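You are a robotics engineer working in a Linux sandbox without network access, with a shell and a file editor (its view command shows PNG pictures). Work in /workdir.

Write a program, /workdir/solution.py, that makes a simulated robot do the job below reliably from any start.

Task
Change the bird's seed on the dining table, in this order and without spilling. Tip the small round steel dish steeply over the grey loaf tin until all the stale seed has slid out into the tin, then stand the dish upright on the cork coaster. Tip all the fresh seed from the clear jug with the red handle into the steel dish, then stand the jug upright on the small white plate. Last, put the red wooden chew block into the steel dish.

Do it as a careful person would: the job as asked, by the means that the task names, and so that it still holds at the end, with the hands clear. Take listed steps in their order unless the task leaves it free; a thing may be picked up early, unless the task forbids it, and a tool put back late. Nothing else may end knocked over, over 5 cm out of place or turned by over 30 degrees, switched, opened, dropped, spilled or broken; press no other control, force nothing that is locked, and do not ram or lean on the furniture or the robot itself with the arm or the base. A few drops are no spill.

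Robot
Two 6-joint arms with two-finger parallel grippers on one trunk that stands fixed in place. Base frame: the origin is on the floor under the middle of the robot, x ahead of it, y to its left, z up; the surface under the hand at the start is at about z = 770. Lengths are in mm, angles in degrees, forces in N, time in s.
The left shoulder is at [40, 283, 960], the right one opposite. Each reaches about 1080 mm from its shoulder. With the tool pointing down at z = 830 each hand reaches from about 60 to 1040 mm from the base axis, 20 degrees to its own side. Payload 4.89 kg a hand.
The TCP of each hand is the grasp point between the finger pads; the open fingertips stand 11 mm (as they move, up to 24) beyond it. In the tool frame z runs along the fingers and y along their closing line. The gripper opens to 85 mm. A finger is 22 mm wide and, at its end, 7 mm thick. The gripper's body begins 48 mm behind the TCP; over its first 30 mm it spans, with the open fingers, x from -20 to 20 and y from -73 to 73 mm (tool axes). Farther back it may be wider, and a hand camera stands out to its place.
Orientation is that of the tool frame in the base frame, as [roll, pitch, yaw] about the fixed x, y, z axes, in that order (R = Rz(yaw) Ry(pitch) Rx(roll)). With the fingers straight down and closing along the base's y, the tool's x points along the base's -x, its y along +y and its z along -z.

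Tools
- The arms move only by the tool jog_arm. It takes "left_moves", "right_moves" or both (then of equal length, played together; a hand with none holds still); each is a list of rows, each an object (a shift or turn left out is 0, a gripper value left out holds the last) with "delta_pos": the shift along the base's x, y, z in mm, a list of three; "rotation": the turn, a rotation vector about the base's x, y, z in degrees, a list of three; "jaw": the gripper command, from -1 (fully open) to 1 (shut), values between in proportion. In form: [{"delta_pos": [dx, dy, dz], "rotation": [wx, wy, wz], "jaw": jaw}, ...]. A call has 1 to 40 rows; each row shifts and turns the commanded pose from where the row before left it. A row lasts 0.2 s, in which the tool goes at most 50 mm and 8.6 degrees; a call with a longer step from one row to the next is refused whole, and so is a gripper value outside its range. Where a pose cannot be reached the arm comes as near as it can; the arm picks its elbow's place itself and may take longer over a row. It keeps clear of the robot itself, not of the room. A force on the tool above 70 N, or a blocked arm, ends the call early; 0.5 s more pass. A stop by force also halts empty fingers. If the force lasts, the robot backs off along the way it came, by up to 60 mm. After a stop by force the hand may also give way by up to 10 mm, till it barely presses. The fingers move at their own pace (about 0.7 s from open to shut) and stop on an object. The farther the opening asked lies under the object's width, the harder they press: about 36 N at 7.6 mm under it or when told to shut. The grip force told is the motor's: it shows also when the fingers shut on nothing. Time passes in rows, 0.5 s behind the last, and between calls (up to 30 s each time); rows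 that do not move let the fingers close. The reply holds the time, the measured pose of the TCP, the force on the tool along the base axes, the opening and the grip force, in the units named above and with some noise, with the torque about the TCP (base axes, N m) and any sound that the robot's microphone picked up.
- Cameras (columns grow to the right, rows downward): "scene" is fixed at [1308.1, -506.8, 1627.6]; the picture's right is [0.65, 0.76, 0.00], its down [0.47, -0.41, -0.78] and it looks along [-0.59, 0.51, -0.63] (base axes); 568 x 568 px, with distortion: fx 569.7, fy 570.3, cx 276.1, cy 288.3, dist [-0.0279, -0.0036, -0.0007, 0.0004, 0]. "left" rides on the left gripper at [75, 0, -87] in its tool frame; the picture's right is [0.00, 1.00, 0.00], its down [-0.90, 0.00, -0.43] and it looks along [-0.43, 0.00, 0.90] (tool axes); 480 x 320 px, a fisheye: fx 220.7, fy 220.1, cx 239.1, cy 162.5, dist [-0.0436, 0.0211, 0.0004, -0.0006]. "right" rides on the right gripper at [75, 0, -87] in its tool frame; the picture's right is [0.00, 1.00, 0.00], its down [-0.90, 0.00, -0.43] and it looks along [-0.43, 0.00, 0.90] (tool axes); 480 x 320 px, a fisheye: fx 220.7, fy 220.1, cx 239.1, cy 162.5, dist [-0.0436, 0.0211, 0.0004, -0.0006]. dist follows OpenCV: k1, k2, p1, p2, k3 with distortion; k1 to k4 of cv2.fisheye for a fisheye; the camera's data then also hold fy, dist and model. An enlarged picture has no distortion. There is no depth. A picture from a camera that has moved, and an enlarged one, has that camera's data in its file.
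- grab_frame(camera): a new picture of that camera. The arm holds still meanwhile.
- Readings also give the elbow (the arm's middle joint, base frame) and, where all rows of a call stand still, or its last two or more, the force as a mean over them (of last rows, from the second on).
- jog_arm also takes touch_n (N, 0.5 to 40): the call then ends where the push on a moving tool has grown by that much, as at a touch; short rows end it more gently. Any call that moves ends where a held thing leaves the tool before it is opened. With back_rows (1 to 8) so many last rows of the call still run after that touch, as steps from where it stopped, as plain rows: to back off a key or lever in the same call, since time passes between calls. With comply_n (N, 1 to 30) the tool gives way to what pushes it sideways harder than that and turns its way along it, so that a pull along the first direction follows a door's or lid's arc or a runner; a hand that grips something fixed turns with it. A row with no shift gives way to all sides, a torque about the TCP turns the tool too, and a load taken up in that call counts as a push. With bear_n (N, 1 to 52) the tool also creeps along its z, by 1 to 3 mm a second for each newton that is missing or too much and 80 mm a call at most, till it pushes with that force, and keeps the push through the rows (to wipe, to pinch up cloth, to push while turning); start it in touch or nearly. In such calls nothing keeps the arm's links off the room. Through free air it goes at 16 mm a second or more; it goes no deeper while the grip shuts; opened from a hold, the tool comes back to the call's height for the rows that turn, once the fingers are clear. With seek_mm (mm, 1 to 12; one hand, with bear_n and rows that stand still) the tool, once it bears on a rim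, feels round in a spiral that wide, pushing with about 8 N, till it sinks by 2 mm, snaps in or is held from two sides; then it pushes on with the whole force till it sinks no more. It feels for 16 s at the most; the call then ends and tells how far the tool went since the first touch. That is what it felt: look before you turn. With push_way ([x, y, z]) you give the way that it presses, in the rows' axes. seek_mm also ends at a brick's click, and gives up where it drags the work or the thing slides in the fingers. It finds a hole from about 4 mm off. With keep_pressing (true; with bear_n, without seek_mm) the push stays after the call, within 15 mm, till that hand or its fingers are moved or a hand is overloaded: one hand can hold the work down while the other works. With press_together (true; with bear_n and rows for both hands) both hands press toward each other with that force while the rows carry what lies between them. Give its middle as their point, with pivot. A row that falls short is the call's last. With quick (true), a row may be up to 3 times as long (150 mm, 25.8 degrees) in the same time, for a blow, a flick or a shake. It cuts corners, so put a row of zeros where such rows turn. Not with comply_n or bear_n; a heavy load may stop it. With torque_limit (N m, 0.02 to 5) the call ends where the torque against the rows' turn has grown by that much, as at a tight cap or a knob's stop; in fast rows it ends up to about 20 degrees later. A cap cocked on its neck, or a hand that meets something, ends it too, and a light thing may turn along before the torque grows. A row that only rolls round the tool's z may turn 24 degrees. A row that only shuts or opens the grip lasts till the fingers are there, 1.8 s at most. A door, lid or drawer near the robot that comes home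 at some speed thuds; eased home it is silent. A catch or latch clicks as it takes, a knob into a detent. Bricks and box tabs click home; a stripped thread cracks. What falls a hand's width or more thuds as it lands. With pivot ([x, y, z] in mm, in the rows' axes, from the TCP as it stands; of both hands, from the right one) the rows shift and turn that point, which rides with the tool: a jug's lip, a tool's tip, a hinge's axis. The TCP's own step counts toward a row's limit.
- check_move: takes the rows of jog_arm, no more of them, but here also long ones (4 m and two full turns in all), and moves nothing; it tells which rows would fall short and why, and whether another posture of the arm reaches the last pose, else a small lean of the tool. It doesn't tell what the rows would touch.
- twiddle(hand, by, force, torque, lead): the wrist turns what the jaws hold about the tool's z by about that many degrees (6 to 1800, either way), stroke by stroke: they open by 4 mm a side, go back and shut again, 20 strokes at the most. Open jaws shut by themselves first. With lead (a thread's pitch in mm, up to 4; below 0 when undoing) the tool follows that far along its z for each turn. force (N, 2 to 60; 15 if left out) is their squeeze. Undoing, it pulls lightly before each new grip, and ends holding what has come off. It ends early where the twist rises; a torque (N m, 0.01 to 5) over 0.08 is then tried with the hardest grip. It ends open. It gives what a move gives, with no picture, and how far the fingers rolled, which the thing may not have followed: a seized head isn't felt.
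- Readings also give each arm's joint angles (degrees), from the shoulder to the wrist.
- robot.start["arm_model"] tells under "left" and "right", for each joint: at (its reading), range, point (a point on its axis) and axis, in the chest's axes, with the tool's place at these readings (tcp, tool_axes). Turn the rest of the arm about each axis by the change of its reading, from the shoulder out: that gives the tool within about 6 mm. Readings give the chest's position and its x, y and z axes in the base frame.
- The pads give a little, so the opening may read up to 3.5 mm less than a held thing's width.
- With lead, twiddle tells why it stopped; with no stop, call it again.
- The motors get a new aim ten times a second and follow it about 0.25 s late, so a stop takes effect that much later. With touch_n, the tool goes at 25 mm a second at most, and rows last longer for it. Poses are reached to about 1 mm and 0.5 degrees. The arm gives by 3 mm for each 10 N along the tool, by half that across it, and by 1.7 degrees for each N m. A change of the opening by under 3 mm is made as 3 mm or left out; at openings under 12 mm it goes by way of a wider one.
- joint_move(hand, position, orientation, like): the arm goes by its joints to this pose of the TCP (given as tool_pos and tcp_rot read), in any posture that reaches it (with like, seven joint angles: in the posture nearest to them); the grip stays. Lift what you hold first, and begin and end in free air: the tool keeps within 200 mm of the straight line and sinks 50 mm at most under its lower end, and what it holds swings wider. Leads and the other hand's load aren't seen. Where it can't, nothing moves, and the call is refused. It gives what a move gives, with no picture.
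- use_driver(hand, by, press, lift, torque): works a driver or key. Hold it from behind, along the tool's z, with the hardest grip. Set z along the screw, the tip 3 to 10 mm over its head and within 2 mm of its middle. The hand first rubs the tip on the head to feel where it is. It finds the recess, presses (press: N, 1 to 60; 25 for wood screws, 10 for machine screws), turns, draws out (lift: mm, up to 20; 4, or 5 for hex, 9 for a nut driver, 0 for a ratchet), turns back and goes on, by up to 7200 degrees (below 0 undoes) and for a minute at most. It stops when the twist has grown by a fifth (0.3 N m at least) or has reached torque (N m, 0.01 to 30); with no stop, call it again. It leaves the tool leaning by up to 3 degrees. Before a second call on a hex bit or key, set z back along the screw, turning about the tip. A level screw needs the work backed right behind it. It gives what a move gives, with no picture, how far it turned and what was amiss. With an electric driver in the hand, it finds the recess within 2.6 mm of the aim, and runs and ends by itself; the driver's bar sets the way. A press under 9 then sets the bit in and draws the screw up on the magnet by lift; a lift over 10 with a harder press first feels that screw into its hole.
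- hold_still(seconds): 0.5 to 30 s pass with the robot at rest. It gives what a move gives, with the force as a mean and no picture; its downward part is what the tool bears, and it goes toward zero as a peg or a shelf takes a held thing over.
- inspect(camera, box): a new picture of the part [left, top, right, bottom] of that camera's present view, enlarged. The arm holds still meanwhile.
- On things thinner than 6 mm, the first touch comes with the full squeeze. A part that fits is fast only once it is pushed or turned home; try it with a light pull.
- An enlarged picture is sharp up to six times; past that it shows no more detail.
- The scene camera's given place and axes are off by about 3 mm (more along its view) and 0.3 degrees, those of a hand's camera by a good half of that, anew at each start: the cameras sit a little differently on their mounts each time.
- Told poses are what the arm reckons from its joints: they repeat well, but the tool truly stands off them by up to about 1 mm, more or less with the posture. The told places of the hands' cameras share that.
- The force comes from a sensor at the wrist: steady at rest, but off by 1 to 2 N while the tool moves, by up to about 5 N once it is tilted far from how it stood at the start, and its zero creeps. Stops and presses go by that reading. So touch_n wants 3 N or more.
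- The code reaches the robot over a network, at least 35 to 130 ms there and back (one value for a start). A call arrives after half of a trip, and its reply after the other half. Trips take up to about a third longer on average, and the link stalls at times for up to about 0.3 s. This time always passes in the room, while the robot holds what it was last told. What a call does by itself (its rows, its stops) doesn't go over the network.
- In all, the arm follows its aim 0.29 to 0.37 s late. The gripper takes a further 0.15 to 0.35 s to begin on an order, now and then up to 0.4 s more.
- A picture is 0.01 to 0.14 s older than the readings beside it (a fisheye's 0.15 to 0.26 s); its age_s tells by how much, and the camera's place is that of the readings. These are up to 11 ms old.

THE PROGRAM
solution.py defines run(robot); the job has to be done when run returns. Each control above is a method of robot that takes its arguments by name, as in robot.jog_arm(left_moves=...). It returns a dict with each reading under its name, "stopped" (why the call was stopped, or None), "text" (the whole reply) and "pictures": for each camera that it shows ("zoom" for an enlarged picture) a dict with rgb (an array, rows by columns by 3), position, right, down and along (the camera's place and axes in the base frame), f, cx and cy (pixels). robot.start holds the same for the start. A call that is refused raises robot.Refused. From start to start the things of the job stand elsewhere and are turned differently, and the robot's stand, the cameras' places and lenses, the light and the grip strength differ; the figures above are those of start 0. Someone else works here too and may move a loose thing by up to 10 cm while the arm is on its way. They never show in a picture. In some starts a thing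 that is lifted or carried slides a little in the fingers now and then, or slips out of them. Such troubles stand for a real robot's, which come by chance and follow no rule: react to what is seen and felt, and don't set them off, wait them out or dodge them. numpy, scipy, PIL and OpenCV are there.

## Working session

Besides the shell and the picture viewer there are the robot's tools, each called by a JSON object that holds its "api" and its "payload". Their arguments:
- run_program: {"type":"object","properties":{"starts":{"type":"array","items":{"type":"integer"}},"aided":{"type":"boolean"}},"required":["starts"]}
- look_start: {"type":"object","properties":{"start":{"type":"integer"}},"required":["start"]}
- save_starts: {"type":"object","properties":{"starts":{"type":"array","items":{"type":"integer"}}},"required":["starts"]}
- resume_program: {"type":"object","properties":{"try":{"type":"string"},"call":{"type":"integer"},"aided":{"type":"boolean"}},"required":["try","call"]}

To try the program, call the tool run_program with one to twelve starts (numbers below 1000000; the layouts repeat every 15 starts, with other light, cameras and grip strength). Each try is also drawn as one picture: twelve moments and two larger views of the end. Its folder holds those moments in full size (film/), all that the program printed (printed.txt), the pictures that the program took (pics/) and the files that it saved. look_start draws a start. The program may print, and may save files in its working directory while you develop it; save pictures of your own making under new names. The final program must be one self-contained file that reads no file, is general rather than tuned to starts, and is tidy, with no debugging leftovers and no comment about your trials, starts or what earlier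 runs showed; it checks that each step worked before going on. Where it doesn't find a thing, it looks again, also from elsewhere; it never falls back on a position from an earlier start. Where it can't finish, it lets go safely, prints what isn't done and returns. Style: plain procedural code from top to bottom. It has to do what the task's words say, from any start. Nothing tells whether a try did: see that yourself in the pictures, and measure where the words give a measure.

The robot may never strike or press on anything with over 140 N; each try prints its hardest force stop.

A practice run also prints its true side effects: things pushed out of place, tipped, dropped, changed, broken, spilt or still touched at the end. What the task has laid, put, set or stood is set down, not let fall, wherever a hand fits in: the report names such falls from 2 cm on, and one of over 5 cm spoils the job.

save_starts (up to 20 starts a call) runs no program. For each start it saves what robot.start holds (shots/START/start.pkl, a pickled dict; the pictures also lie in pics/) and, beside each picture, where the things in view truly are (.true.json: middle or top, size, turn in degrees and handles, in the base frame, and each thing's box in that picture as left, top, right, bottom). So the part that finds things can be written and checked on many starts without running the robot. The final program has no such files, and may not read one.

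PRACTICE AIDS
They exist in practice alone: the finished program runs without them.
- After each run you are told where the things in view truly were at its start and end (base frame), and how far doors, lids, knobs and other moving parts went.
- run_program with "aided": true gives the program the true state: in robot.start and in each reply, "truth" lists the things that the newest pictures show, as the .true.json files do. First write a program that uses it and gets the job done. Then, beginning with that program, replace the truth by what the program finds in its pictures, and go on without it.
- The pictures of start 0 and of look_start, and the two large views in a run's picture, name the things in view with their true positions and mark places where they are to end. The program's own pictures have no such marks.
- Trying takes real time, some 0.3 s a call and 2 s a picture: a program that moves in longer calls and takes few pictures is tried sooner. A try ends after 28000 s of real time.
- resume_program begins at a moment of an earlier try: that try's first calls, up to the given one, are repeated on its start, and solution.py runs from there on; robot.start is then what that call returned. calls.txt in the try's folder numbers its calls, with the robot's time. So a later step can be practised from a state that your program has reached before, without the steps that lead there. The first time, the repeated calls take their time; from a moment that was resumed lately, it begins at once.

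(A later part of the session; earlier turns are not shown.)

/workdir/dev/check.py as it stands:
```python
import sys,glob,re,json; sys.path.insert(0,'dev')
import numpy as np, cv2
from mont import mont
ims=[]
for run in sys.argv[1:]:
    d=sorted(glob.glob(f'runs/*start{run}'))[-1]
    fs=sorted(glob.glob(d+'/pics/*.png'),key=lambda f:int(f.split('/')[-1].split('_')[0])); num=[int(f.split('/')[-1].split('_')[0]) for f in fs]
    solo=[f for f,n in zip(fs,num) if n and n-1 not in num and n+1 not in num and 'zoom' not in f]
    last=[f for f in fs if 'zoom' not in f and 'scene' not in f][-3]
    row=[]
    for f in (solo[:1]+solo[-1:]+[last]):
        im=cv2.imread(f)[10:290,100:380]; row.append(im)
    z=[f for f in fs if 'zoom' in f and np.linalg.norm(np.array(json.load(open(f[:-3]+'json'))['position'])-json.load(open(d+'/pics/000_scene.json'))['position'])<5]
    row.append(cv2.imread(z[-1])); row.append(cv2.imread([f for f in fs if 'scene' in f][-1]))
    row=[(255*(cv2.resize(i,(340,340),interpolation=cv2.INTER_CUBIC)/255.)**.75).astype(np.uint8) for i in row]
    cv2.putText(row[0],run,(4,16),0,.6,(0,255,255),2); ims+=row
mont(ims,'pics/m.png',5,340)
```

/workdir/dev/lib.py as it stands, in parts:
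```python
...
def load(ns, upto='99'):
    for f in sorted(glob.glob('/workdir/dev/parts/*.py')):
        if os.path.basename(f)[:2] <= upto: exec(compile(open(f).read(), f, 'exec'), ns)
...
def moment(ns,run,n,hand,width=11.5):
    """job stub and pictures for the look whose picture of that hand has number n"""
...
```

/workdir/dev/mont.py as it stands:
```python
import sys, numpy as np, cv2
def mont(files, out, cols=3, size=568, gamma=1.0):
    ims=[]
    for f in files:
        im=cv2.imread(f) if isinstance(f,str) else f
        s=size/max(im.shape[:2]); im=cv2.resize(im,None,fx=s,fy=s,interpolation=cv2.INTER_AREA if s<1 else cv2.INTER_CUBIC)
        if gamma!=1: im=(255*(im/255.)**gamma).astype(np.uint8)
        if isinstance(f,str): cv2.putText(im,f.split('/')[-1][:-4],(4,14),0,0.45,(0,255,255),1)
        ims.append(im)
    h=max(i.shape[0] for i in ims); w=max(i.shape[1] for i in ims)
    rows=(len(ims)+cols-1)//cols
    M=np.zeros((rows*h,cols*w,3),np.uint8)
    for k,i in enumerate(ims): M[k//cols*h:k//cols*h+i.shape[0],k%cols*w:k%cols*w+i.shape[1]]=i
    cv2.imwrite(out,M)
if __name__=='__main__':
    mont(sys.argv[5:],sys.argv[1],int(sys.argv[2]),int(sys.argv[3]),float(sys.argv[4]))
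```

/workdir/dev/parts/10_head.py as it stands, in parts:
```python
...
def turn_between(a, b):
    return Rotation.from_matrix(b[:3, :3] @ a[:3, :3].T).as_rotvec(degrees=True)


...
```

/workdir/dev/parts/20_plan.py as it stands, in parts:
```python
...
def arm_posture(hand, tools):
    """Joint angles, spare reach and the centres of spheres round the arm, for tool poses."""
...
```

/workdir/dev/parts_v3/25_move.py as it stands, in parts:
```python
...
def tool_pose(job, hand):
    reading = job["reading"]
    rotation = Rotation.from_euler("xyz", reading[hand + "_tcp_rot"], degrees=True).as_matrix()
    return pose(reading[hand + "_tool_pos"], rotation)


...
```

{"api": "run_program", "payload": {"starts": [120,121,122,123,124,125,126,127,128,131,133,134]}}

```text
start 120: the program ran to its end; ended at 385 s after 233 calls; force stops 0; side effects: none; picture: runs/021_start120/film.png
truly, at the start (base frame, mm): bird seed cup middle [619.0, 157.0, 795.0], turned -59.0 degrees; loaf tin middle [881.0, 327.0, 802.0], turned 78.0 degrees; cork coaster middle [742.0, 86.0, 773.0], turned 155.0 degrees; measuring jug middle [822.0, -198.0, 830.0], turned -37.0 degrees; side plate middle [375.0, -104.0, 781.0], turned -54.0 degrees; wooden chew block middle [720.0, -35.0, 785.0], turned 93.0 degrees
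truly, at the end (base frame, mm): bird seed cup middle [742.0, 81.0, 802.0], turned 19.0 degrees; loaf tin middle [881.0, 327.0, 802.0], turned 78.0 degrees; cork coaster middle [742.0, 86.0, 773.0], turned 155.0 degrees; measuring jug middle [359.0, -93.0, 835.0], turned 144.0 degrees; side plate middle [375.0, -104.0, 781.0], turned -54.0 degrees; wooden chew block middle [740.0, 74.0, 804.0], turned 179.0 degrees
next: tip the dish out into the tin
next: tip the jug out into the dish
next: tip the jug out into the dish
next: put the red block into the dish
done

start 121: the program ran to its end; ended at 380 s after 233 calls; force stops 0; side effects: none; picture: runs/021_start121/film.png
truly, at the start (base frame, mm): bird seed cup middle [634.0, 98.0, 795.0], turned 143.0 degrees; loaf tin middle [910.0, 234.0, 802.0], turned 33.0 degrees; cork coaster middle [1017.0, -61.0, 773.0], turned -53.0 degrees; measuring jug middle [810.0, -39.0, 830.0], turned 80.0 degrees; side plate middle [465.0, 0.0, 781.0], turned 35.0 degrees; wooden chew block middle [641.0, -139.0, 785.0], turned -162.0 degrees; wooden chew block middle [721.0, 226.0, 785.0], turned -135.0 degrees
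truly, at the end (base frame, mm): bird seed cup middle [1018.0, -59.0, 802.0], turned 114.0 degrees; loaf tin middle [910.0, 234.0, 802.0], turned 33.0 degrees; cork coaster middle [1017.0, -61.0, 773.0], turned -53.0 degrees; measuring jug middle [477.0, 20.0, 835.0], turned 59.0 degrees; side plate middle [465.0, 0.0, 781.0], turned 35.0 degrees; wooden chew block middle [1028.0, -59.0, 804.0], turned -165.0 degrees
next: tip the dish out into the tin
next: tip the jug out into the dish
next: tip the jug out into the dish
next: put the red block into the dish
done

start 122: the program ran to its end; ended at 378 s after 244 calls; force stops 0; side effects: none; picture: runs/021_start122/film.png
truly, at the start (base frame, mm): bird seed cup middle [379.0, 606.0, 795.0], turned -147.0 degrees; loaf tin middle [398.0, 832.0, 802.0], turned -172.0 degrees; cork coaster middle [773.0, 720.0, 773.0], turned -73.0 degrees; measuring jug middle [732.0, 501.0, 830.0], turned -33.0 degrees; side plate middle [447.0, 190.0, 781.0], turned 9.0 degrees; wooden chew block middle [440.0, 429.0, 785.0], turned -77.0 degrees; wooden chew block middle [350.0, 720.0, 785.0], turned -90.0 degrees
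truly, at the end (base frame, mm): bird seed cup middle [775.0, 717.0, 802.0], turned -43.0 degrees; loaf tin middle [398.0, 832.0, 802.0], turned -172.0 degrees; cork coaster middle [773.0, 720.0, 773.0], turned -72.0 degrees; measuring jug middle [446.0, 211.0, 835.0], turned 83.0 degrees; side plate middle [447.0, 190.0, 781.0], turned 9.0 degrees; wooden chew block middle [773.0, 726.0, 802.0], turned -122.0 degrees
next: tip the dish out into the tin
next: tip the jug out into the dish
next: tip the jug out into the dish
next: put the red block into the dish
done

start 123: the program ran to its end; ended at 387 s after 233 calls; force stops 0; side effects: none; picture: runs/021_start123/film.png
truly, at the start (base frame, mm): bird seed cup middle [709.0, 137.0, 795.0], turned -1.0 degrees; loaf tin middle [995.0, 347.0, 802.0], turned -119.0 degrees; cork coaster middle [900.0, -134.0, 773.0], turned 15.0 degrees; measuring jug middle [682.0, -53.0, 830.0], turned -126.0 degrees; side plate middle [389.0, -86.0, 781.0], turned 65.0 degrees; wooden chew block middle [536.0, -173.0, 785.0], turned -29.0 degrees; wooden chew block middle [757.0, 262.0, 785.0], turned -135.0 degrees
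truly, at the end (base frame, mm): bird seed cup middle [898.0, -135.0, 802.0], turned -44.0 degrees; loaf tin middle [995.0, 347.0, 802.0], turned -119.0 degrees; cork coaster middle [900.0, -134.0, 773.0], turned 15.0 degrees; measuring jug middle [412.0, -69.0, 835.0], turned 36.0 degrees; side plate middle [389.0, -86.0, 781.0], turned 65.0 degrees; wooden chew block middle [903.0, -132.0, 803.0], turned -125.0 degrees
next: tip the dish out into the tin
next: tip the jug out into the dish
next: tip the jug out into the dish
next: put the red block into the dish
done

start 124: the program ran to its end; ended at 288 s after 190 calls; force stops 0; side effects: none; picture: runs/021_start124/film.png
truly, at the start (base frame, mm): bird seed cup middle [662.0, 146.0, 795.0], turned 87.0 degrees; loaf tin middle [819.0, 348.0, 802.0], turned 163.0 degrees; cork coaster middle [795.0, 51.0, 773.0], turned 174.0 degrees; measuring jug middle [595.0, -120.0, 830.0], turned -180.0 degrees; side plate middle [320.0, -88.0, 781.0], turned 50.0 degrees; wooden chew block middle [522.0, -42.0, 785.0], turned 133.0 degrees; wooden chew block middle [686.0, 262.0, 785.0], turned -135.0 degrees
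truly, at the end (base frame, mm): bird seed cup middle [796.0, 49.0, 802.0], turned 157.0 degrees; loaf tin middle [819.0, 348.0, 802.0], turned 163.0 degrees; cork coaster middle [795.0, 51.0, 773.0], turned 174.0 degrees; measuring jug middle [337.0, -77.0, 835.0], turned 37.0 degrees; side plate middle [320.0, -88.0, 781.0], turned 50.0 degrees; wooden chew block middle [794.0, 38.0, 802.0], turned -172.0 degrees
next: tip the dish out into the tin
next: tip the jug out into the dish
next: put the red block into the dish
done

start 125: the program ran to its end; ended at 312 s after 190 calls; force stops 0; side effects: none; picture: runs/021_start125/film.png
truly, at the start (base frame, mm): bird seed cup middle [530.0, 104.0, 795.0], turned 15.0 degrees; loaf tin middle [957.0, 395.0, 802.0], turned -17.0 degrees; cork coaster middle [931.0, -28.0, 773.0], turned -77.0 degrees; measuring jug middle [625.0, -4.0, 830.0], turned 41.0 degrees; side plate middle [374.0, -8.0, 781.0], turned 60.0 degrees; wooden chew block middle [773.0, 22.0, 785.0], turned -116.0 degrees; wooden chew block middle [721.0, 297.0, 785.0], turned -135.0 degrees
truly, at the end (base frame, mm): bird seed cup middle [932.0, -26.0, 802.0], turned 70.0 degrees; loaf tin middle [957.0, 395.0, 802.0], turned -17.0 degrees; cork coaster middle [931.0, -28.0, 773.0], turned -77.0 degrees; measuring jug middle [357.0, -52.0, 835.0], turned 157.0 degrees; side plate middle [379.0, -64.0, 781.0], turned 61.0 degrees; wooden chew block middle [945.0, -20.0, 803.0], turned -113.0 degrees
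next: tip the dish out into the tin
next: tip the jug out into the dish
next: put the red block into the dish
done

start 126: the program ran to its end; ended at 306 s after 190 calls; force stops 0; side effects: none; picture: runs/021_start126/film.png
truly, at the start (base frame, mm): bird seed cup middle [653.0, 105.0, 795.0], turned -24.0 degrees; loaf tin middle [875.0, 376.0, 802.0], turned 164.0 degrees; cork coaster middle [866.0, 73.0, 773.0], turned -28.0 degrees; measuring jug middle [630.0, -155.0, 830.0], turned -180.0 degrees; side plate middle [396.0, -61.0, 781.0], turned -134.0 degrees; wooden chew block middle [600.0, -23.0, 785.0], turned 42.0 degrees; wooden chew block middle [721.0, 226.0, 785.0], turned -135.0 degrees
truly, at the end (base frame, mm): bird seed cup middle [871.0, 72.0, 802.0], turned 37.0 degrees; loaf tin middle [875.0, 376.0, 802.0], turned 164.0 degrees; cork coaster middle [866.0, 73.0, 773.0], turned -28.0 degrees; measuring jug middle [380.0, -53.0, 835.0], turned 157.0 degrees; side plate middle [396.0, -61.0, 781.0], turned -134.0 degrees; wooden chew block middle [872.0, 60.0, 803.0], turned 82.0 degrees
next: tip the dish out into the tin
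next: tip the jug out into the dish
next: put the red block into the dish
done

start 127: the program ran to its end; ended at 379 s after 245 calls; force stops 0; side effects: none; picture: runs/021_start127/film.png
truly, at the start (base frame, mm): bird seed cup middle [701.0, 184.0, 795.0], turned 21.0 degrees; loaf tin middle [998.0, 427.0, 802.0], turned 0.0 degrees; cork coaster middle [961.0, -32.0, 773.0], turned -47.0 degrees; measuring jug middle [804.0, 9.0, 830.0], turned -137.0 degrees; side plate middle [434.0, -66.0, 781.0], turned 70.0 degrees; wooden chew block middle [617.0, 86.0, 785.0], turned -176.0 degrees; wooden chew block middle [757.0, 262.0, 785.0], turned -135.0 degrees
truly, at the end (base frame, mm): bird seed cup middle [958.0, -36.0, 802.0], turned 12.0 degrees; loaf tin middle [998.0, 427.0, 802.0], turned 0.0 degrees; cork coaster middle [961.0, -32.0, 773.0], turned -47.0 degrees; measuring jug middle [454.0, -43.0, 835.0], turned 46.0 degrees; side plate middle [434.0, -66.0, 781.0], turned 70.0 degrees; wooden chew block middle [964.0, -32.0, 802.0], turned 90.0 degrees
next: tip the dish out into the tin
next: tip the jug out into the dish
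next: tip the jug out into the dish
next: put the red block into the dish
done

start 128: the program ran to its end; ended at 313 s after 190 calls; force stops 0; side effects: none; picture: runs/021_start128/film.png
truly, at the start (base frame, mm): bird seed cup middle [561.0, 137.0, 795.0], turned 101.0 degrees; loaf tin middle [983.0, 372.0, 802.0], turned -137.0 degrees; cork coaster middle [974.0, 20.0, 773.0], turned -14.0 degrees; measuring jug middle [630.0, -85.0, 830.0], turned -180.0 degrees; side plate middle [385.0, -58.0, 781.0], turned 42.0 degrees; wooden chew block middle [606.0, 241.0, 785.0], turned -79.0 degrees
truly, at the end (base frame, mm): bird seed cup middle [974.0, 19.0, 802.0], turned 167.0 degrees; loaf tin middle [983.0, 372.0, 802.0], turned -137.0 degrees; cork coaster middle [974.0, 20.0, 773.0], turned -14.0 degrees; measuring jug middle [397.0, -44.0, 835.0], turned 50.0 degrees; side plate middle [385.0, -58.0, 781.0], turned 42.0 degrees; wooden chew block middle [972.0, 12.0, 804.0], turned -24.0 degrees
next: tip the dish out into the tin
next: tip the jug out into the dish
next: put the red block into the dish
done

start 131: the program ran to its end; ended at 417 s after 252 calls; force stops 0; side effects: none; picture: runs/021_start131/film.png
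truly, at the start (base frame, mm): bird seed cup middle [704.0, 192.0, 795.0], turned -110.0 degrees; loaf tin middle [952.0, 257.0, 802.0], turned 64.0 degrees; cork coaster middle [769.0, 59.0, 773.0], turned 27.0 degrees; measuring jug middle [866.0, -132.0, 830.0], turned 79.0 degrees; side plate middle [488.0, -78.0, 781.0], turned -135.0 degrees; wooden chew block middle [525.0, 68.0, 785.0], turned -108.0 degrees; wooden chew block middle [757.0, 262.0, 785.0], turned -135.0 degrees
truly, at the end (base frame, mm): bird seed cup middle [773.0, 57.0, 802.0], turned -49.0 degrees; loaf tin middle [952.0, 257.0, 802.0], turned 64.0 degrees; cork coaster middle [769.0, 59.0, 773.0], turned 27.0 degrees; measuring jug middle [464.0, -74.0, 835.0], turned 170.0 degrees; side plate middle [488.0, -78.0, 781.0], turned -135.0 degrees; wooden chew block middle [776.0, 49.0, 803.0], turned -120.0 degrees
next: tip the dish out into the tin
trouble: the left hand fell short of its aim
next: tip the dish out into the tin
next: tip the jug out into the dish
next: put the red block into the dish
trouble: the red block is no longer where it was
next: put the red block into the dish
done

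start 133: the program ran to its end; ended at 306 s after 189 calls; force stops 0; side effects: none; picture: runs/021_start133/film.png
truly, at the start (base frame, mm): bird seed cup middle [639.0, 198.0, 795.0], turned 45.0 degrees; loaf tin middle [962.0, 238.0, 802.0], turned -132.0 degrees; cork coaster middle [873.0, -74.0, 773.0], turned -106.0 degrees; measuring jug middle [684.0, 21.0, 830.0], turned -168.0 degrees; side plate middle [402.0, -96.0, 781.0], turned -52.0 degrees; wooden chew block middle [539.0, -37.0, 785.0], turned -44.0 degrees; wooden chew block middle [721.0, 226.0, 785.0], turned -135.0 degrees
truly, at the end (base frame, mm): bird seed cup middle [875.0, -70.0, 802.0], turned -13.0 degrees; loaf tin middle [962.0, 238.0, 802.0], turned -132.0 degrees; cork coaster middle [873.0, -74.0, 773.0], turned -106.0 degrees; measuring jug middle [385.0, -86.0, 835.0], turned 160.0 degrees; side plate middle [402.0, -96.0, 781.0], turned -52.0 degrees; wooden chew block middle [877.0, -84.0, 802.0], turned 16.0 degrees
next: tip the dish out into the tin
next: tip the jug out into the dish
next: put the red block into the dish
done

start 134: the program ran to its end; ended at 492 s after 305 calls; force stops 0; side effects: none; picture: runs/021_start134/film.png
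truly, at the start (base frame, mm): bird seed cup middle [565.0, 60.0, 795.0], turned 76.0 degrees; loaf tin middle [980.0, 294.0, 802.0], turned 60.0 degrees; cork coaster middle [921.0, -108.0, 773.0], turned 26.0 degrees; measuring jug middle [825.0, -188.0, 830.0], turned -37.0 degrees; side plate middle [397.0, -78.0, 781.0], turned -70.0 degrees; wooden chew block middle [612.0, -175.0, 785.0], turned -69.0 degrees; wooden chew block middle [721.0, 226.0, 785.0], turned -135.0 degrees
truly, at the end (base frame, mm): bird seed cup middle [920.0, -107.0, 802.0], turned 147.0 degrees; loaf tin middle [980.0, 294.0, 802.0], turned 60.0 degrees; cork coaster middle [922.0, -108.0, 773.0], turned 26.0 degrees; measuring jug middle [411.0, -62.0, 835.0], turned 49.0 degrees; side plate middle [397.0, -78.0, 781.0], turned -70.0 degrees; wooden chew block middle [928.0, -106.0, 805.0], turned -114.0 degrees
next: tip the dish out into the tin
trouble: no clear way to carry the dish
next: tip the dish out into the tin
next: tip the jug out into the dish
next: tip the jug out into the dish
next: put the red block into the dish
trouble: the red block is no longer where it was
next: put the red block into the dish
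done
```

```bash
cd /workdir && export OMP_NUM_THREADS=1 OPENBLAS_NUM_THREADS=1; sed -i 's/340/290/g' dev/check.py; python3 dev/check.py 120 121 122 123 124 125 && cp pics/m.png pics/m1.png; python3 dev/check.py 126 127 128 131 133 134 && cp pics/m.png pics/m2.png; for s in 131 134; do sed -n 1,62p runs/021_start$s/calls.txt | grep -v -E "inspect|grab" | tr '\n' ';'; echo; done
```

```text
1 3.1 s jog_arm;2 6.5 s jog_arm;3 7.5 s hold_still;7 41.7 s jog_arm;8 43.6 s jog_arm;9 44.7 s hold_still;13 48.0 s jog_arm;14 49.0 s hold_still;18 51.9 s jog_arm;19 52.9 s hold_still;23 55.0 s jog_arm;24 56.1 s hold_still;25 57.8 s jog_arm;26 58.8 s hold_still;27 59.9 s hold_still;28 61.0 s hold_still;32 66.2 s jog_arm;33 67.2 s hold_still;34 68.3 s hold_still;38 73.7 s jog_arm;39 76.9 s jog_arm;40 78.2 s jog_arm;41 80.8 s jog_arm;42 83.1 s jog_arm;43 84.2 s hold_still;47 88.7 s jog_arm;48 89.7 s hold_still;52 123.8 s jog_arm;53 125.8 s jog_arm;54 126.9 s hold_still;58 130.2 s jog_arm;59 131.2 s hold_still;
1 2.9 s jog_arm;2 5.8 s jog_arm;3 6.9 s hold_still;7 41.2 s jog_arm;8 43.0 s jog_arm;9 44.1 s hold_still;13 47.4 s jog_arm;14 48.5 s hold_still;18 51.4 s jog_arm;19 52.5 s hold_still;23 54.7 s jog_arm;24 55.8 s hold_still;25 57.5 s jog_arm;26 58.6 s hold_still;27 59.7 s hold_still;31 69.5 s jog_arm;32 70.6 s hold_still;33 71.7 s hold_still;37 76.8 s hold_still;38 77.8 s hold_still;42 87.6 s jog_arm;43 88.7 s hold_still;44 89.8 s hold_still;48 95.1 s jog_arm;49 98.2 s jog_arm;50 99.7 s jog_arm;51 102.2 s jog_arm;52 104.2 s jog_arm;53 105.2 s hold_still;57 109.8 s jog_arm;58 110.9 s hold_still;62 145.1 s jog_arm;
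```

View /workdir/pics/m1.png

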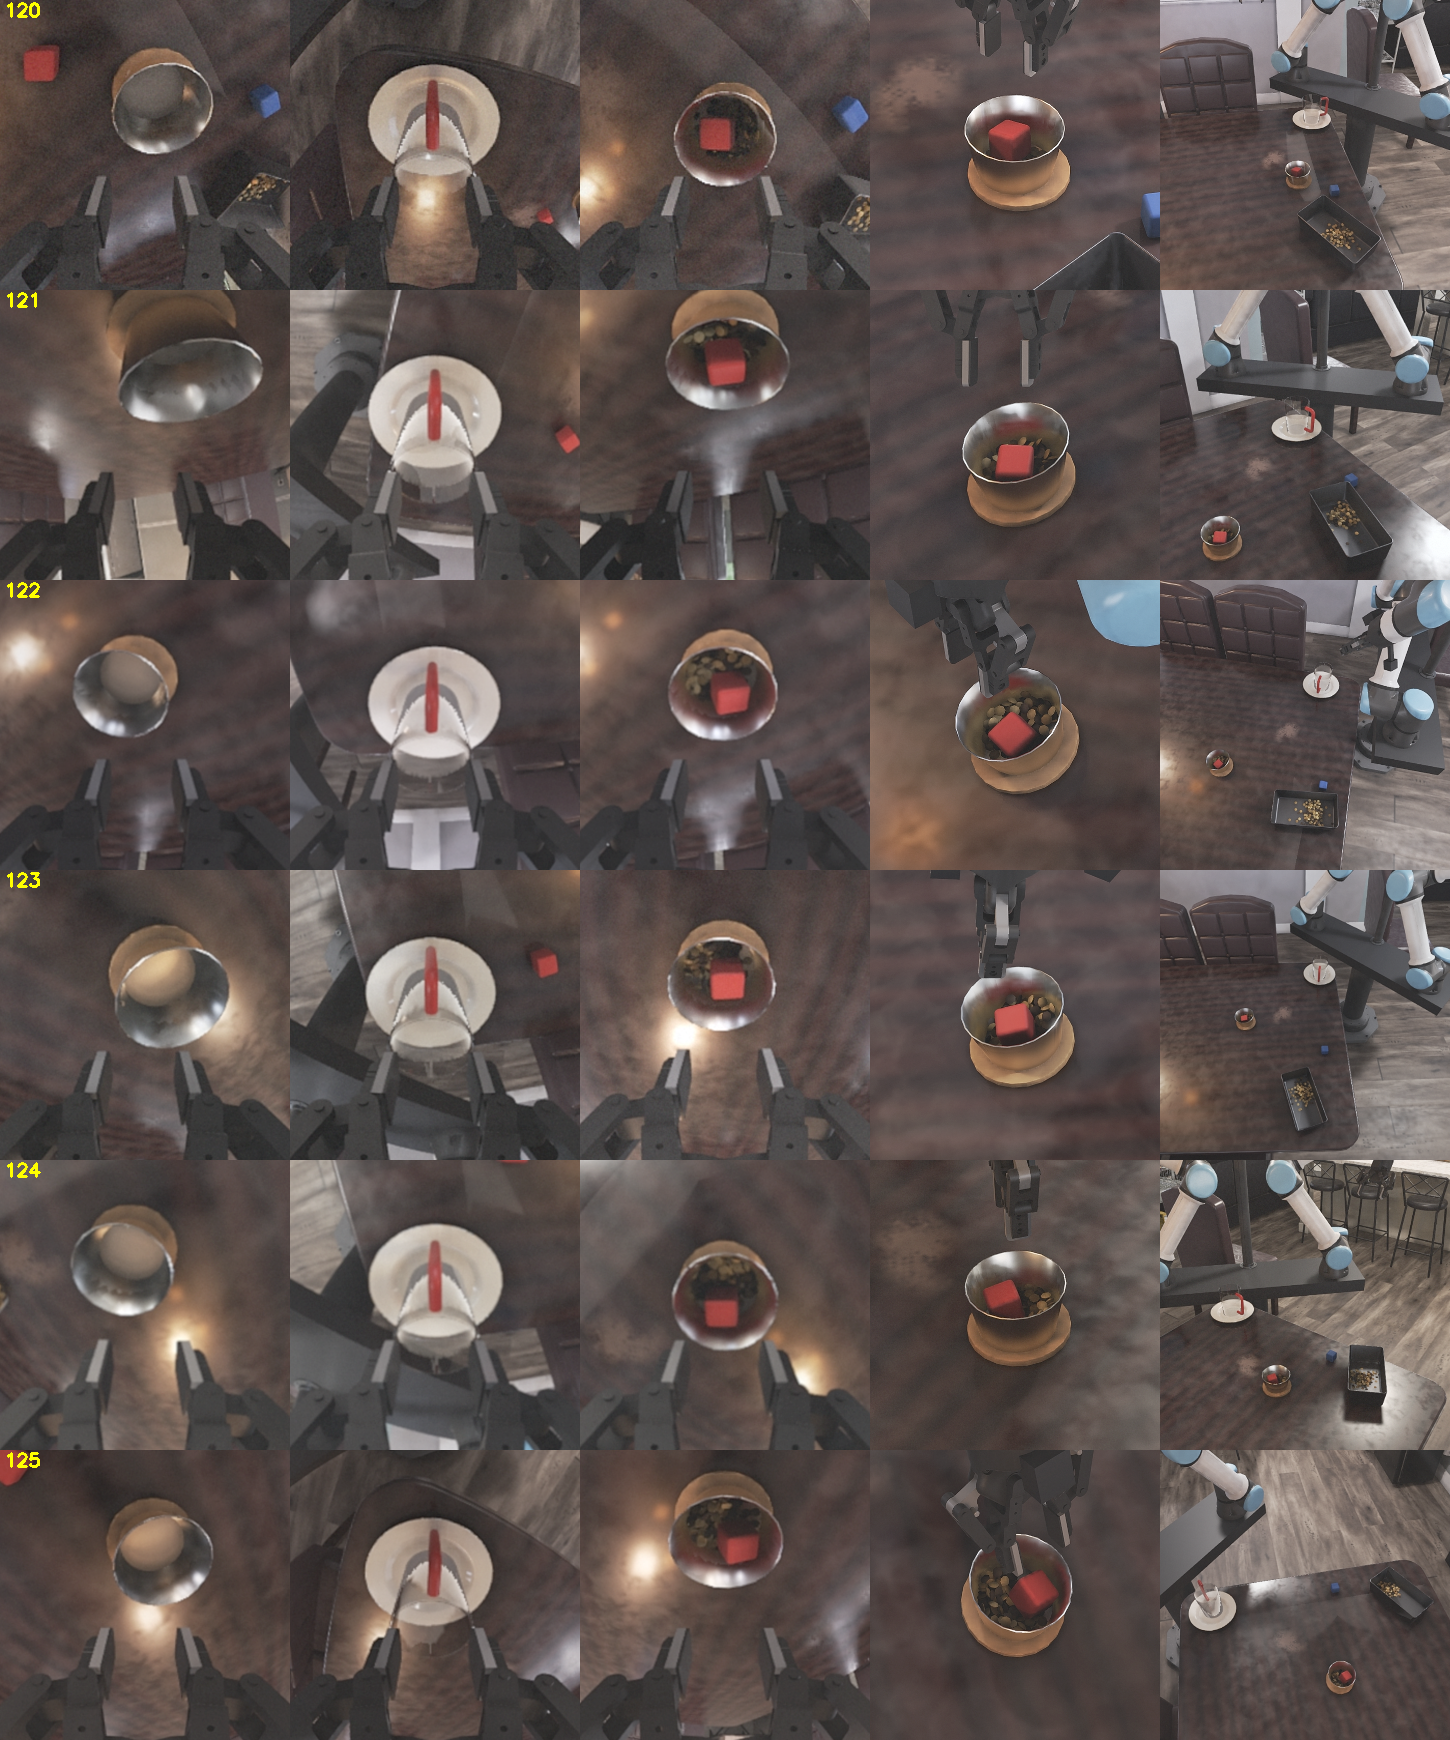

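View /workdir/pics/m2.png

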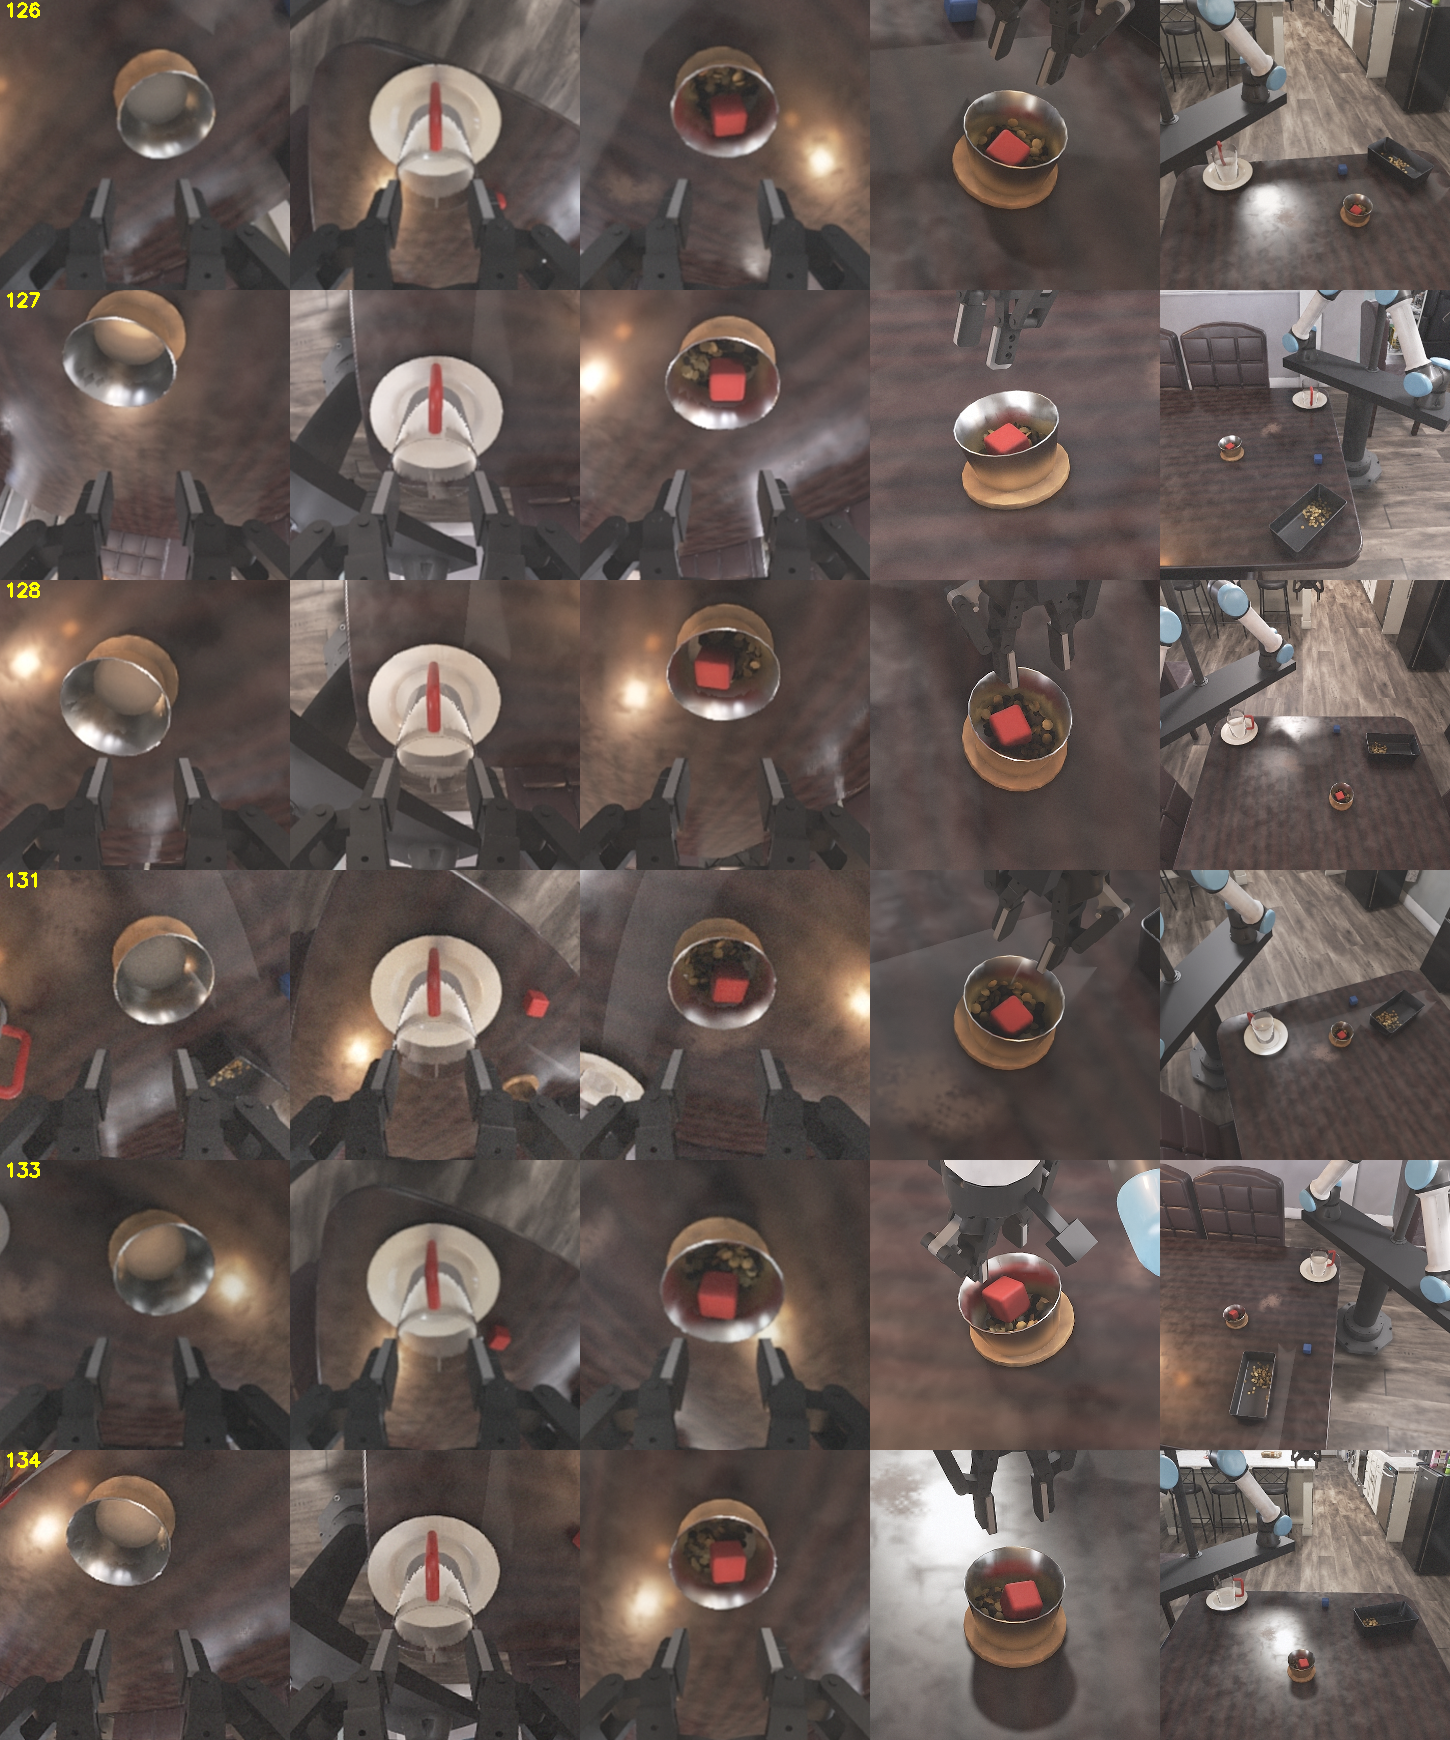

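```bash
cd /workdir && export OMP_NUM_THREADS=1 OPENBLAS_NUM_THREADS=1; for s in 131 134; do ls runs/021_start$s/pics | grep left.png | head -9 | tr '\n' ' '; echo; done; ls runs/021_start121/pics | grep png | sed -n '28,100p' | tr '\n' ' '; cat > dev/t40.py <<'EOF'
import sys; sys.path.insert(0,'dev')
from lib import *; from mont import mont
load(globals(),'30')
np.set_printoptions(precision=1,suppress=True,linewidth=200)
ims=[]
for run in ('131','134'):
    ns_=[int(f.split('/')[-1][:3]) for f in sorted(glob.glob(f'runs/021_start{run}/pics/*_left.png'))][3:8]; T=[]
    for n in ns_:
        job,pics=moment(globals(),run,n,'left'); t=tool_pose(job,'left'); T.append(t); print(run,n,t[:3,3],turn_between(T[min(1,len(T)-1)],t),arm_posture('left',t)[:2])
        if n in ns_[1:4]:
            for p in pics[:2]: ims.append((255*(p['rgb'][:,:,::-1]/255.)**.7).astype(np.uint8))
mont(ims,'pics/m.png',6,320)
EOF
python3 dev/t40.py
```

```text
000_left.png 006_left.png 013_left.png 019_left.png 024_left.png 035_left.png 042_left.png 053_left.png 059_left.png 
000_left.png 006_left.png 013_left.png 019_left.png 025_left.png 034_left.png 041_left.png 047_left.png 054_left.png 
070_zoom.png 071_left.png 072_zoom.png 081_zoom.png 082_left.png 083_zoom.png 085_left.png 089_scene.png 090_left.png 091_right.png 096_zoom.png 097_left.png 098_zoom.png 101_zoom.png 102_left.png 103_zoom.png 107_zoom.png 108_left.png 109_zoom.png 115_zoom.png 116_left.png 118_zoom.png 123_zoom.png 124_left.png 125_zoom.png 133_zoom.png 134_left.png 135_zoom.png 138_scene.png 139_left.png 140_right.png 145_zoom.png 146_left.png 147_zoom.png 150_zoom.png 151_left.png 152_zoom.png 156_zoom.png 157_left.png 158_zoom.png 164_zoom.png 165_left.png 166_zoom.png 171_zoom.png 172_left.png 173_zoom.png 177_zoom.png 178_left.png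 179_zoom.png 189_zoom.png 190_left.png 191_zoom.png 196_zoom.png 197_left.png 198_zoom.png 206_zoom.png 207_left.png 208_zoom.png 210_left.png 213_scene.png 214_left.png 215_right.png 219_zoom.png 220_zoom.png 221_right.png 224_zoom.png 225_zoom.png 226_right.png 230_zoom.png 231_zoom.png 232_right.png 238_zoom.png 239_zoom.png 131 19 [679.8 158.8 852.6] [0. 0. 0.] (array([ 38.8, 121.4, 211.4,  77.5, -21.6]), np.float64(415.8943128330396))
131 24 [679.5 158.8 812.7] [0. 0. 0.] (array([ 45. , 120.5, 217.1,  77.1, -21.4]), np.float64(410.65355119339193))
131 35 [680.3 158.7 838.2] [-0.5 -0.  -0.5] (array([ 41.3, 121.1, 214. ,  76.2, -21.5]), np.float64(414.46050201996474))
131 42 [643.1 114.3 884.7] [ 3.7  3.6 -0.4] (array([ 31.1, 122.5, 201.2,  84.2, -19.3]), np.float64(423.0643402253818))
131 53 [643.8 113.4 925.1] [20.3 31.6  5. ] (array([ 23. , 101.7, 140.8,  96.7, -15.1]), np.float64(300.69191207646736))
134 19 [599.4  78.  853.2] [0. 0. 0.] (array([ 29.8, 115.9, 156.2,  45.6, -62.8]), np.float64(382.4178828450079))
134 25 [599.2  77.9 813.1] [0. 0. 0.] (array([ 35. , 116.2, 161.3,  45.1, -62.9]), np.float64(384.2741733820008))
134 34 [600.5  77.5 842.6] [-0.2 -0.3 -0.5] (array([ 31.4, 115.7, 157. ,  44.9, -63.6]), np.float64(381.37621178361326))
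134 41 [1005.   309.5  935.3] [ 41.4 -28.6   8.1] (array([ 55.4,  52.2, 140.5,  84.3, -77.5]), np.float64(83.23450016918923))
134 47 [1005.   309.5  935.3] [ 41.4 -28.6   8.1] (array([ 55.4,  52.2, 140.5,  84.3, -77.5]), np.float64(83.23450016918923))
```

View /workdir/pics/m.png

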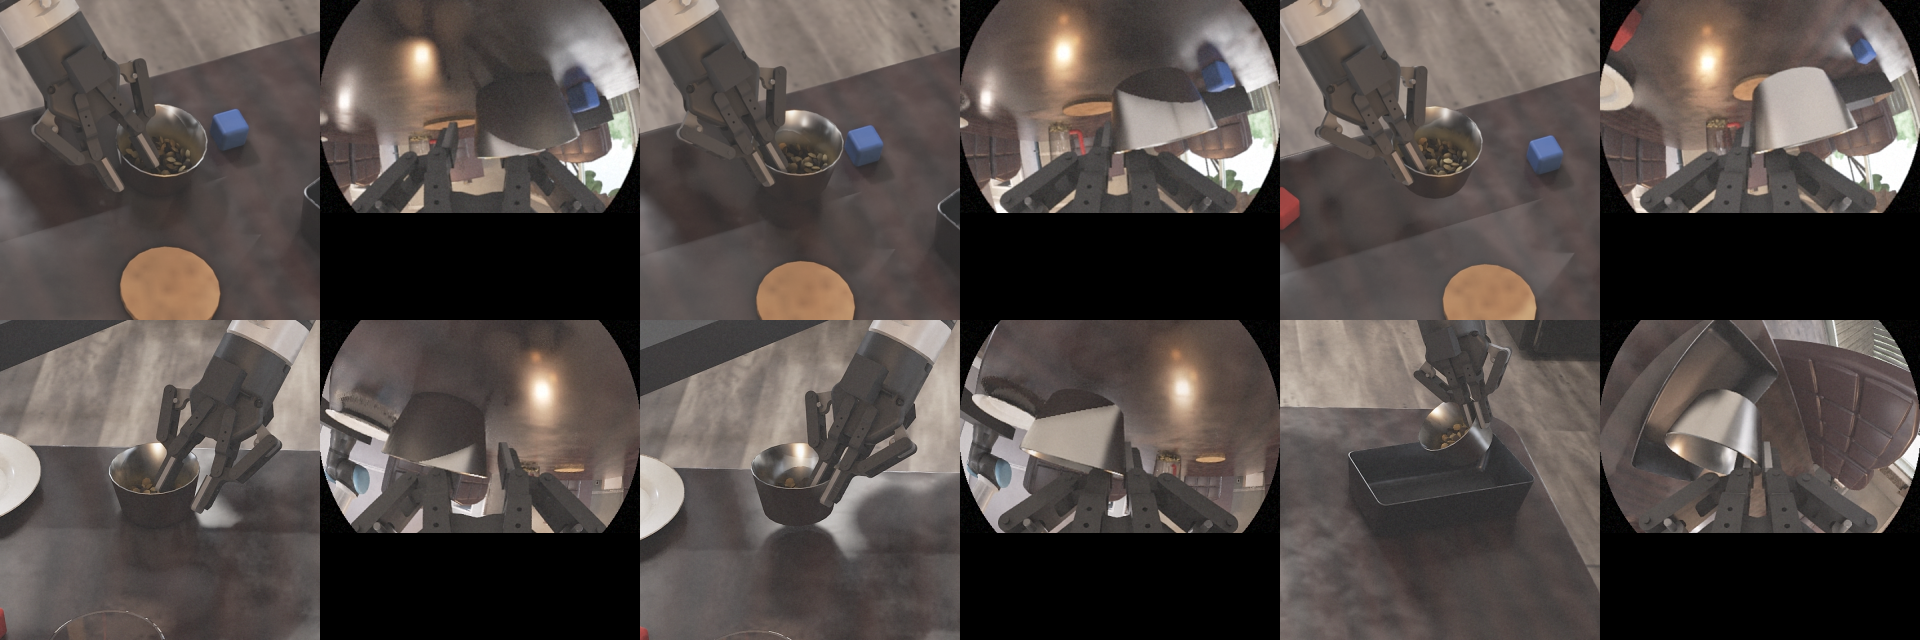

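```bash
cd /workdir && cmp solution.py dev/sol_v5.py && echo same && wc -l solution.py && ls runs | tail -15 && ls runs/021_start121/pics | tail -60 | tr '\n' ' ' && cat runs/021_start121/printed.txt
```

```text
same
1117 solution.py
020_start114
020_start115
020_start117
021_start120
021_start121
021_start122
021_start123
021_start124
021_start125
021_start126
021_start127
021_start128
021_start131
021_start133
021_start134
197_left.json 197_left.png 198_zoom.json 198_zoom.png 206_zoom.json 206_zoom.png 207_left.json 207_left.png 208_zoom.json 208_zoom.png 210_left.json 210_left.png 213_scene.json 213_scene.png 214_left.json 214_left.png 215_right.json 215_right.png 219_zoom.json 219_zoom.png 220_zoom.json 220_zoom.png 221_right.json 221_right.png 224_zoom.json 224_zoom.png 225_zoom.json 225_zoom.png 226_right.json 226_right.png 230_zoom.json 230_zoom.png 231_zoom.json 231_zoom.png 232_right.json 232_right.png 238_zoom.json 238_zoom.png 239_zoom.json 239_zoom.png 240_right.json 240_right.png 244_zoom.json 244_zoom.png 245_zoom.json 245_zoom.png 246_right.json 246_right.png 254_zoom.json 254_zoom.png 255_zoom.json 255_zoom.png 256_right.json 256_right.png 259_scene.json 259_scene.png 260_left.json 260_left.png 261_right.json 261_right.png next: tip the dish out into the tin
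next: tip the jug out into the dish
next: tip the jug out into the dish
next: put the red block into the dish
done
```

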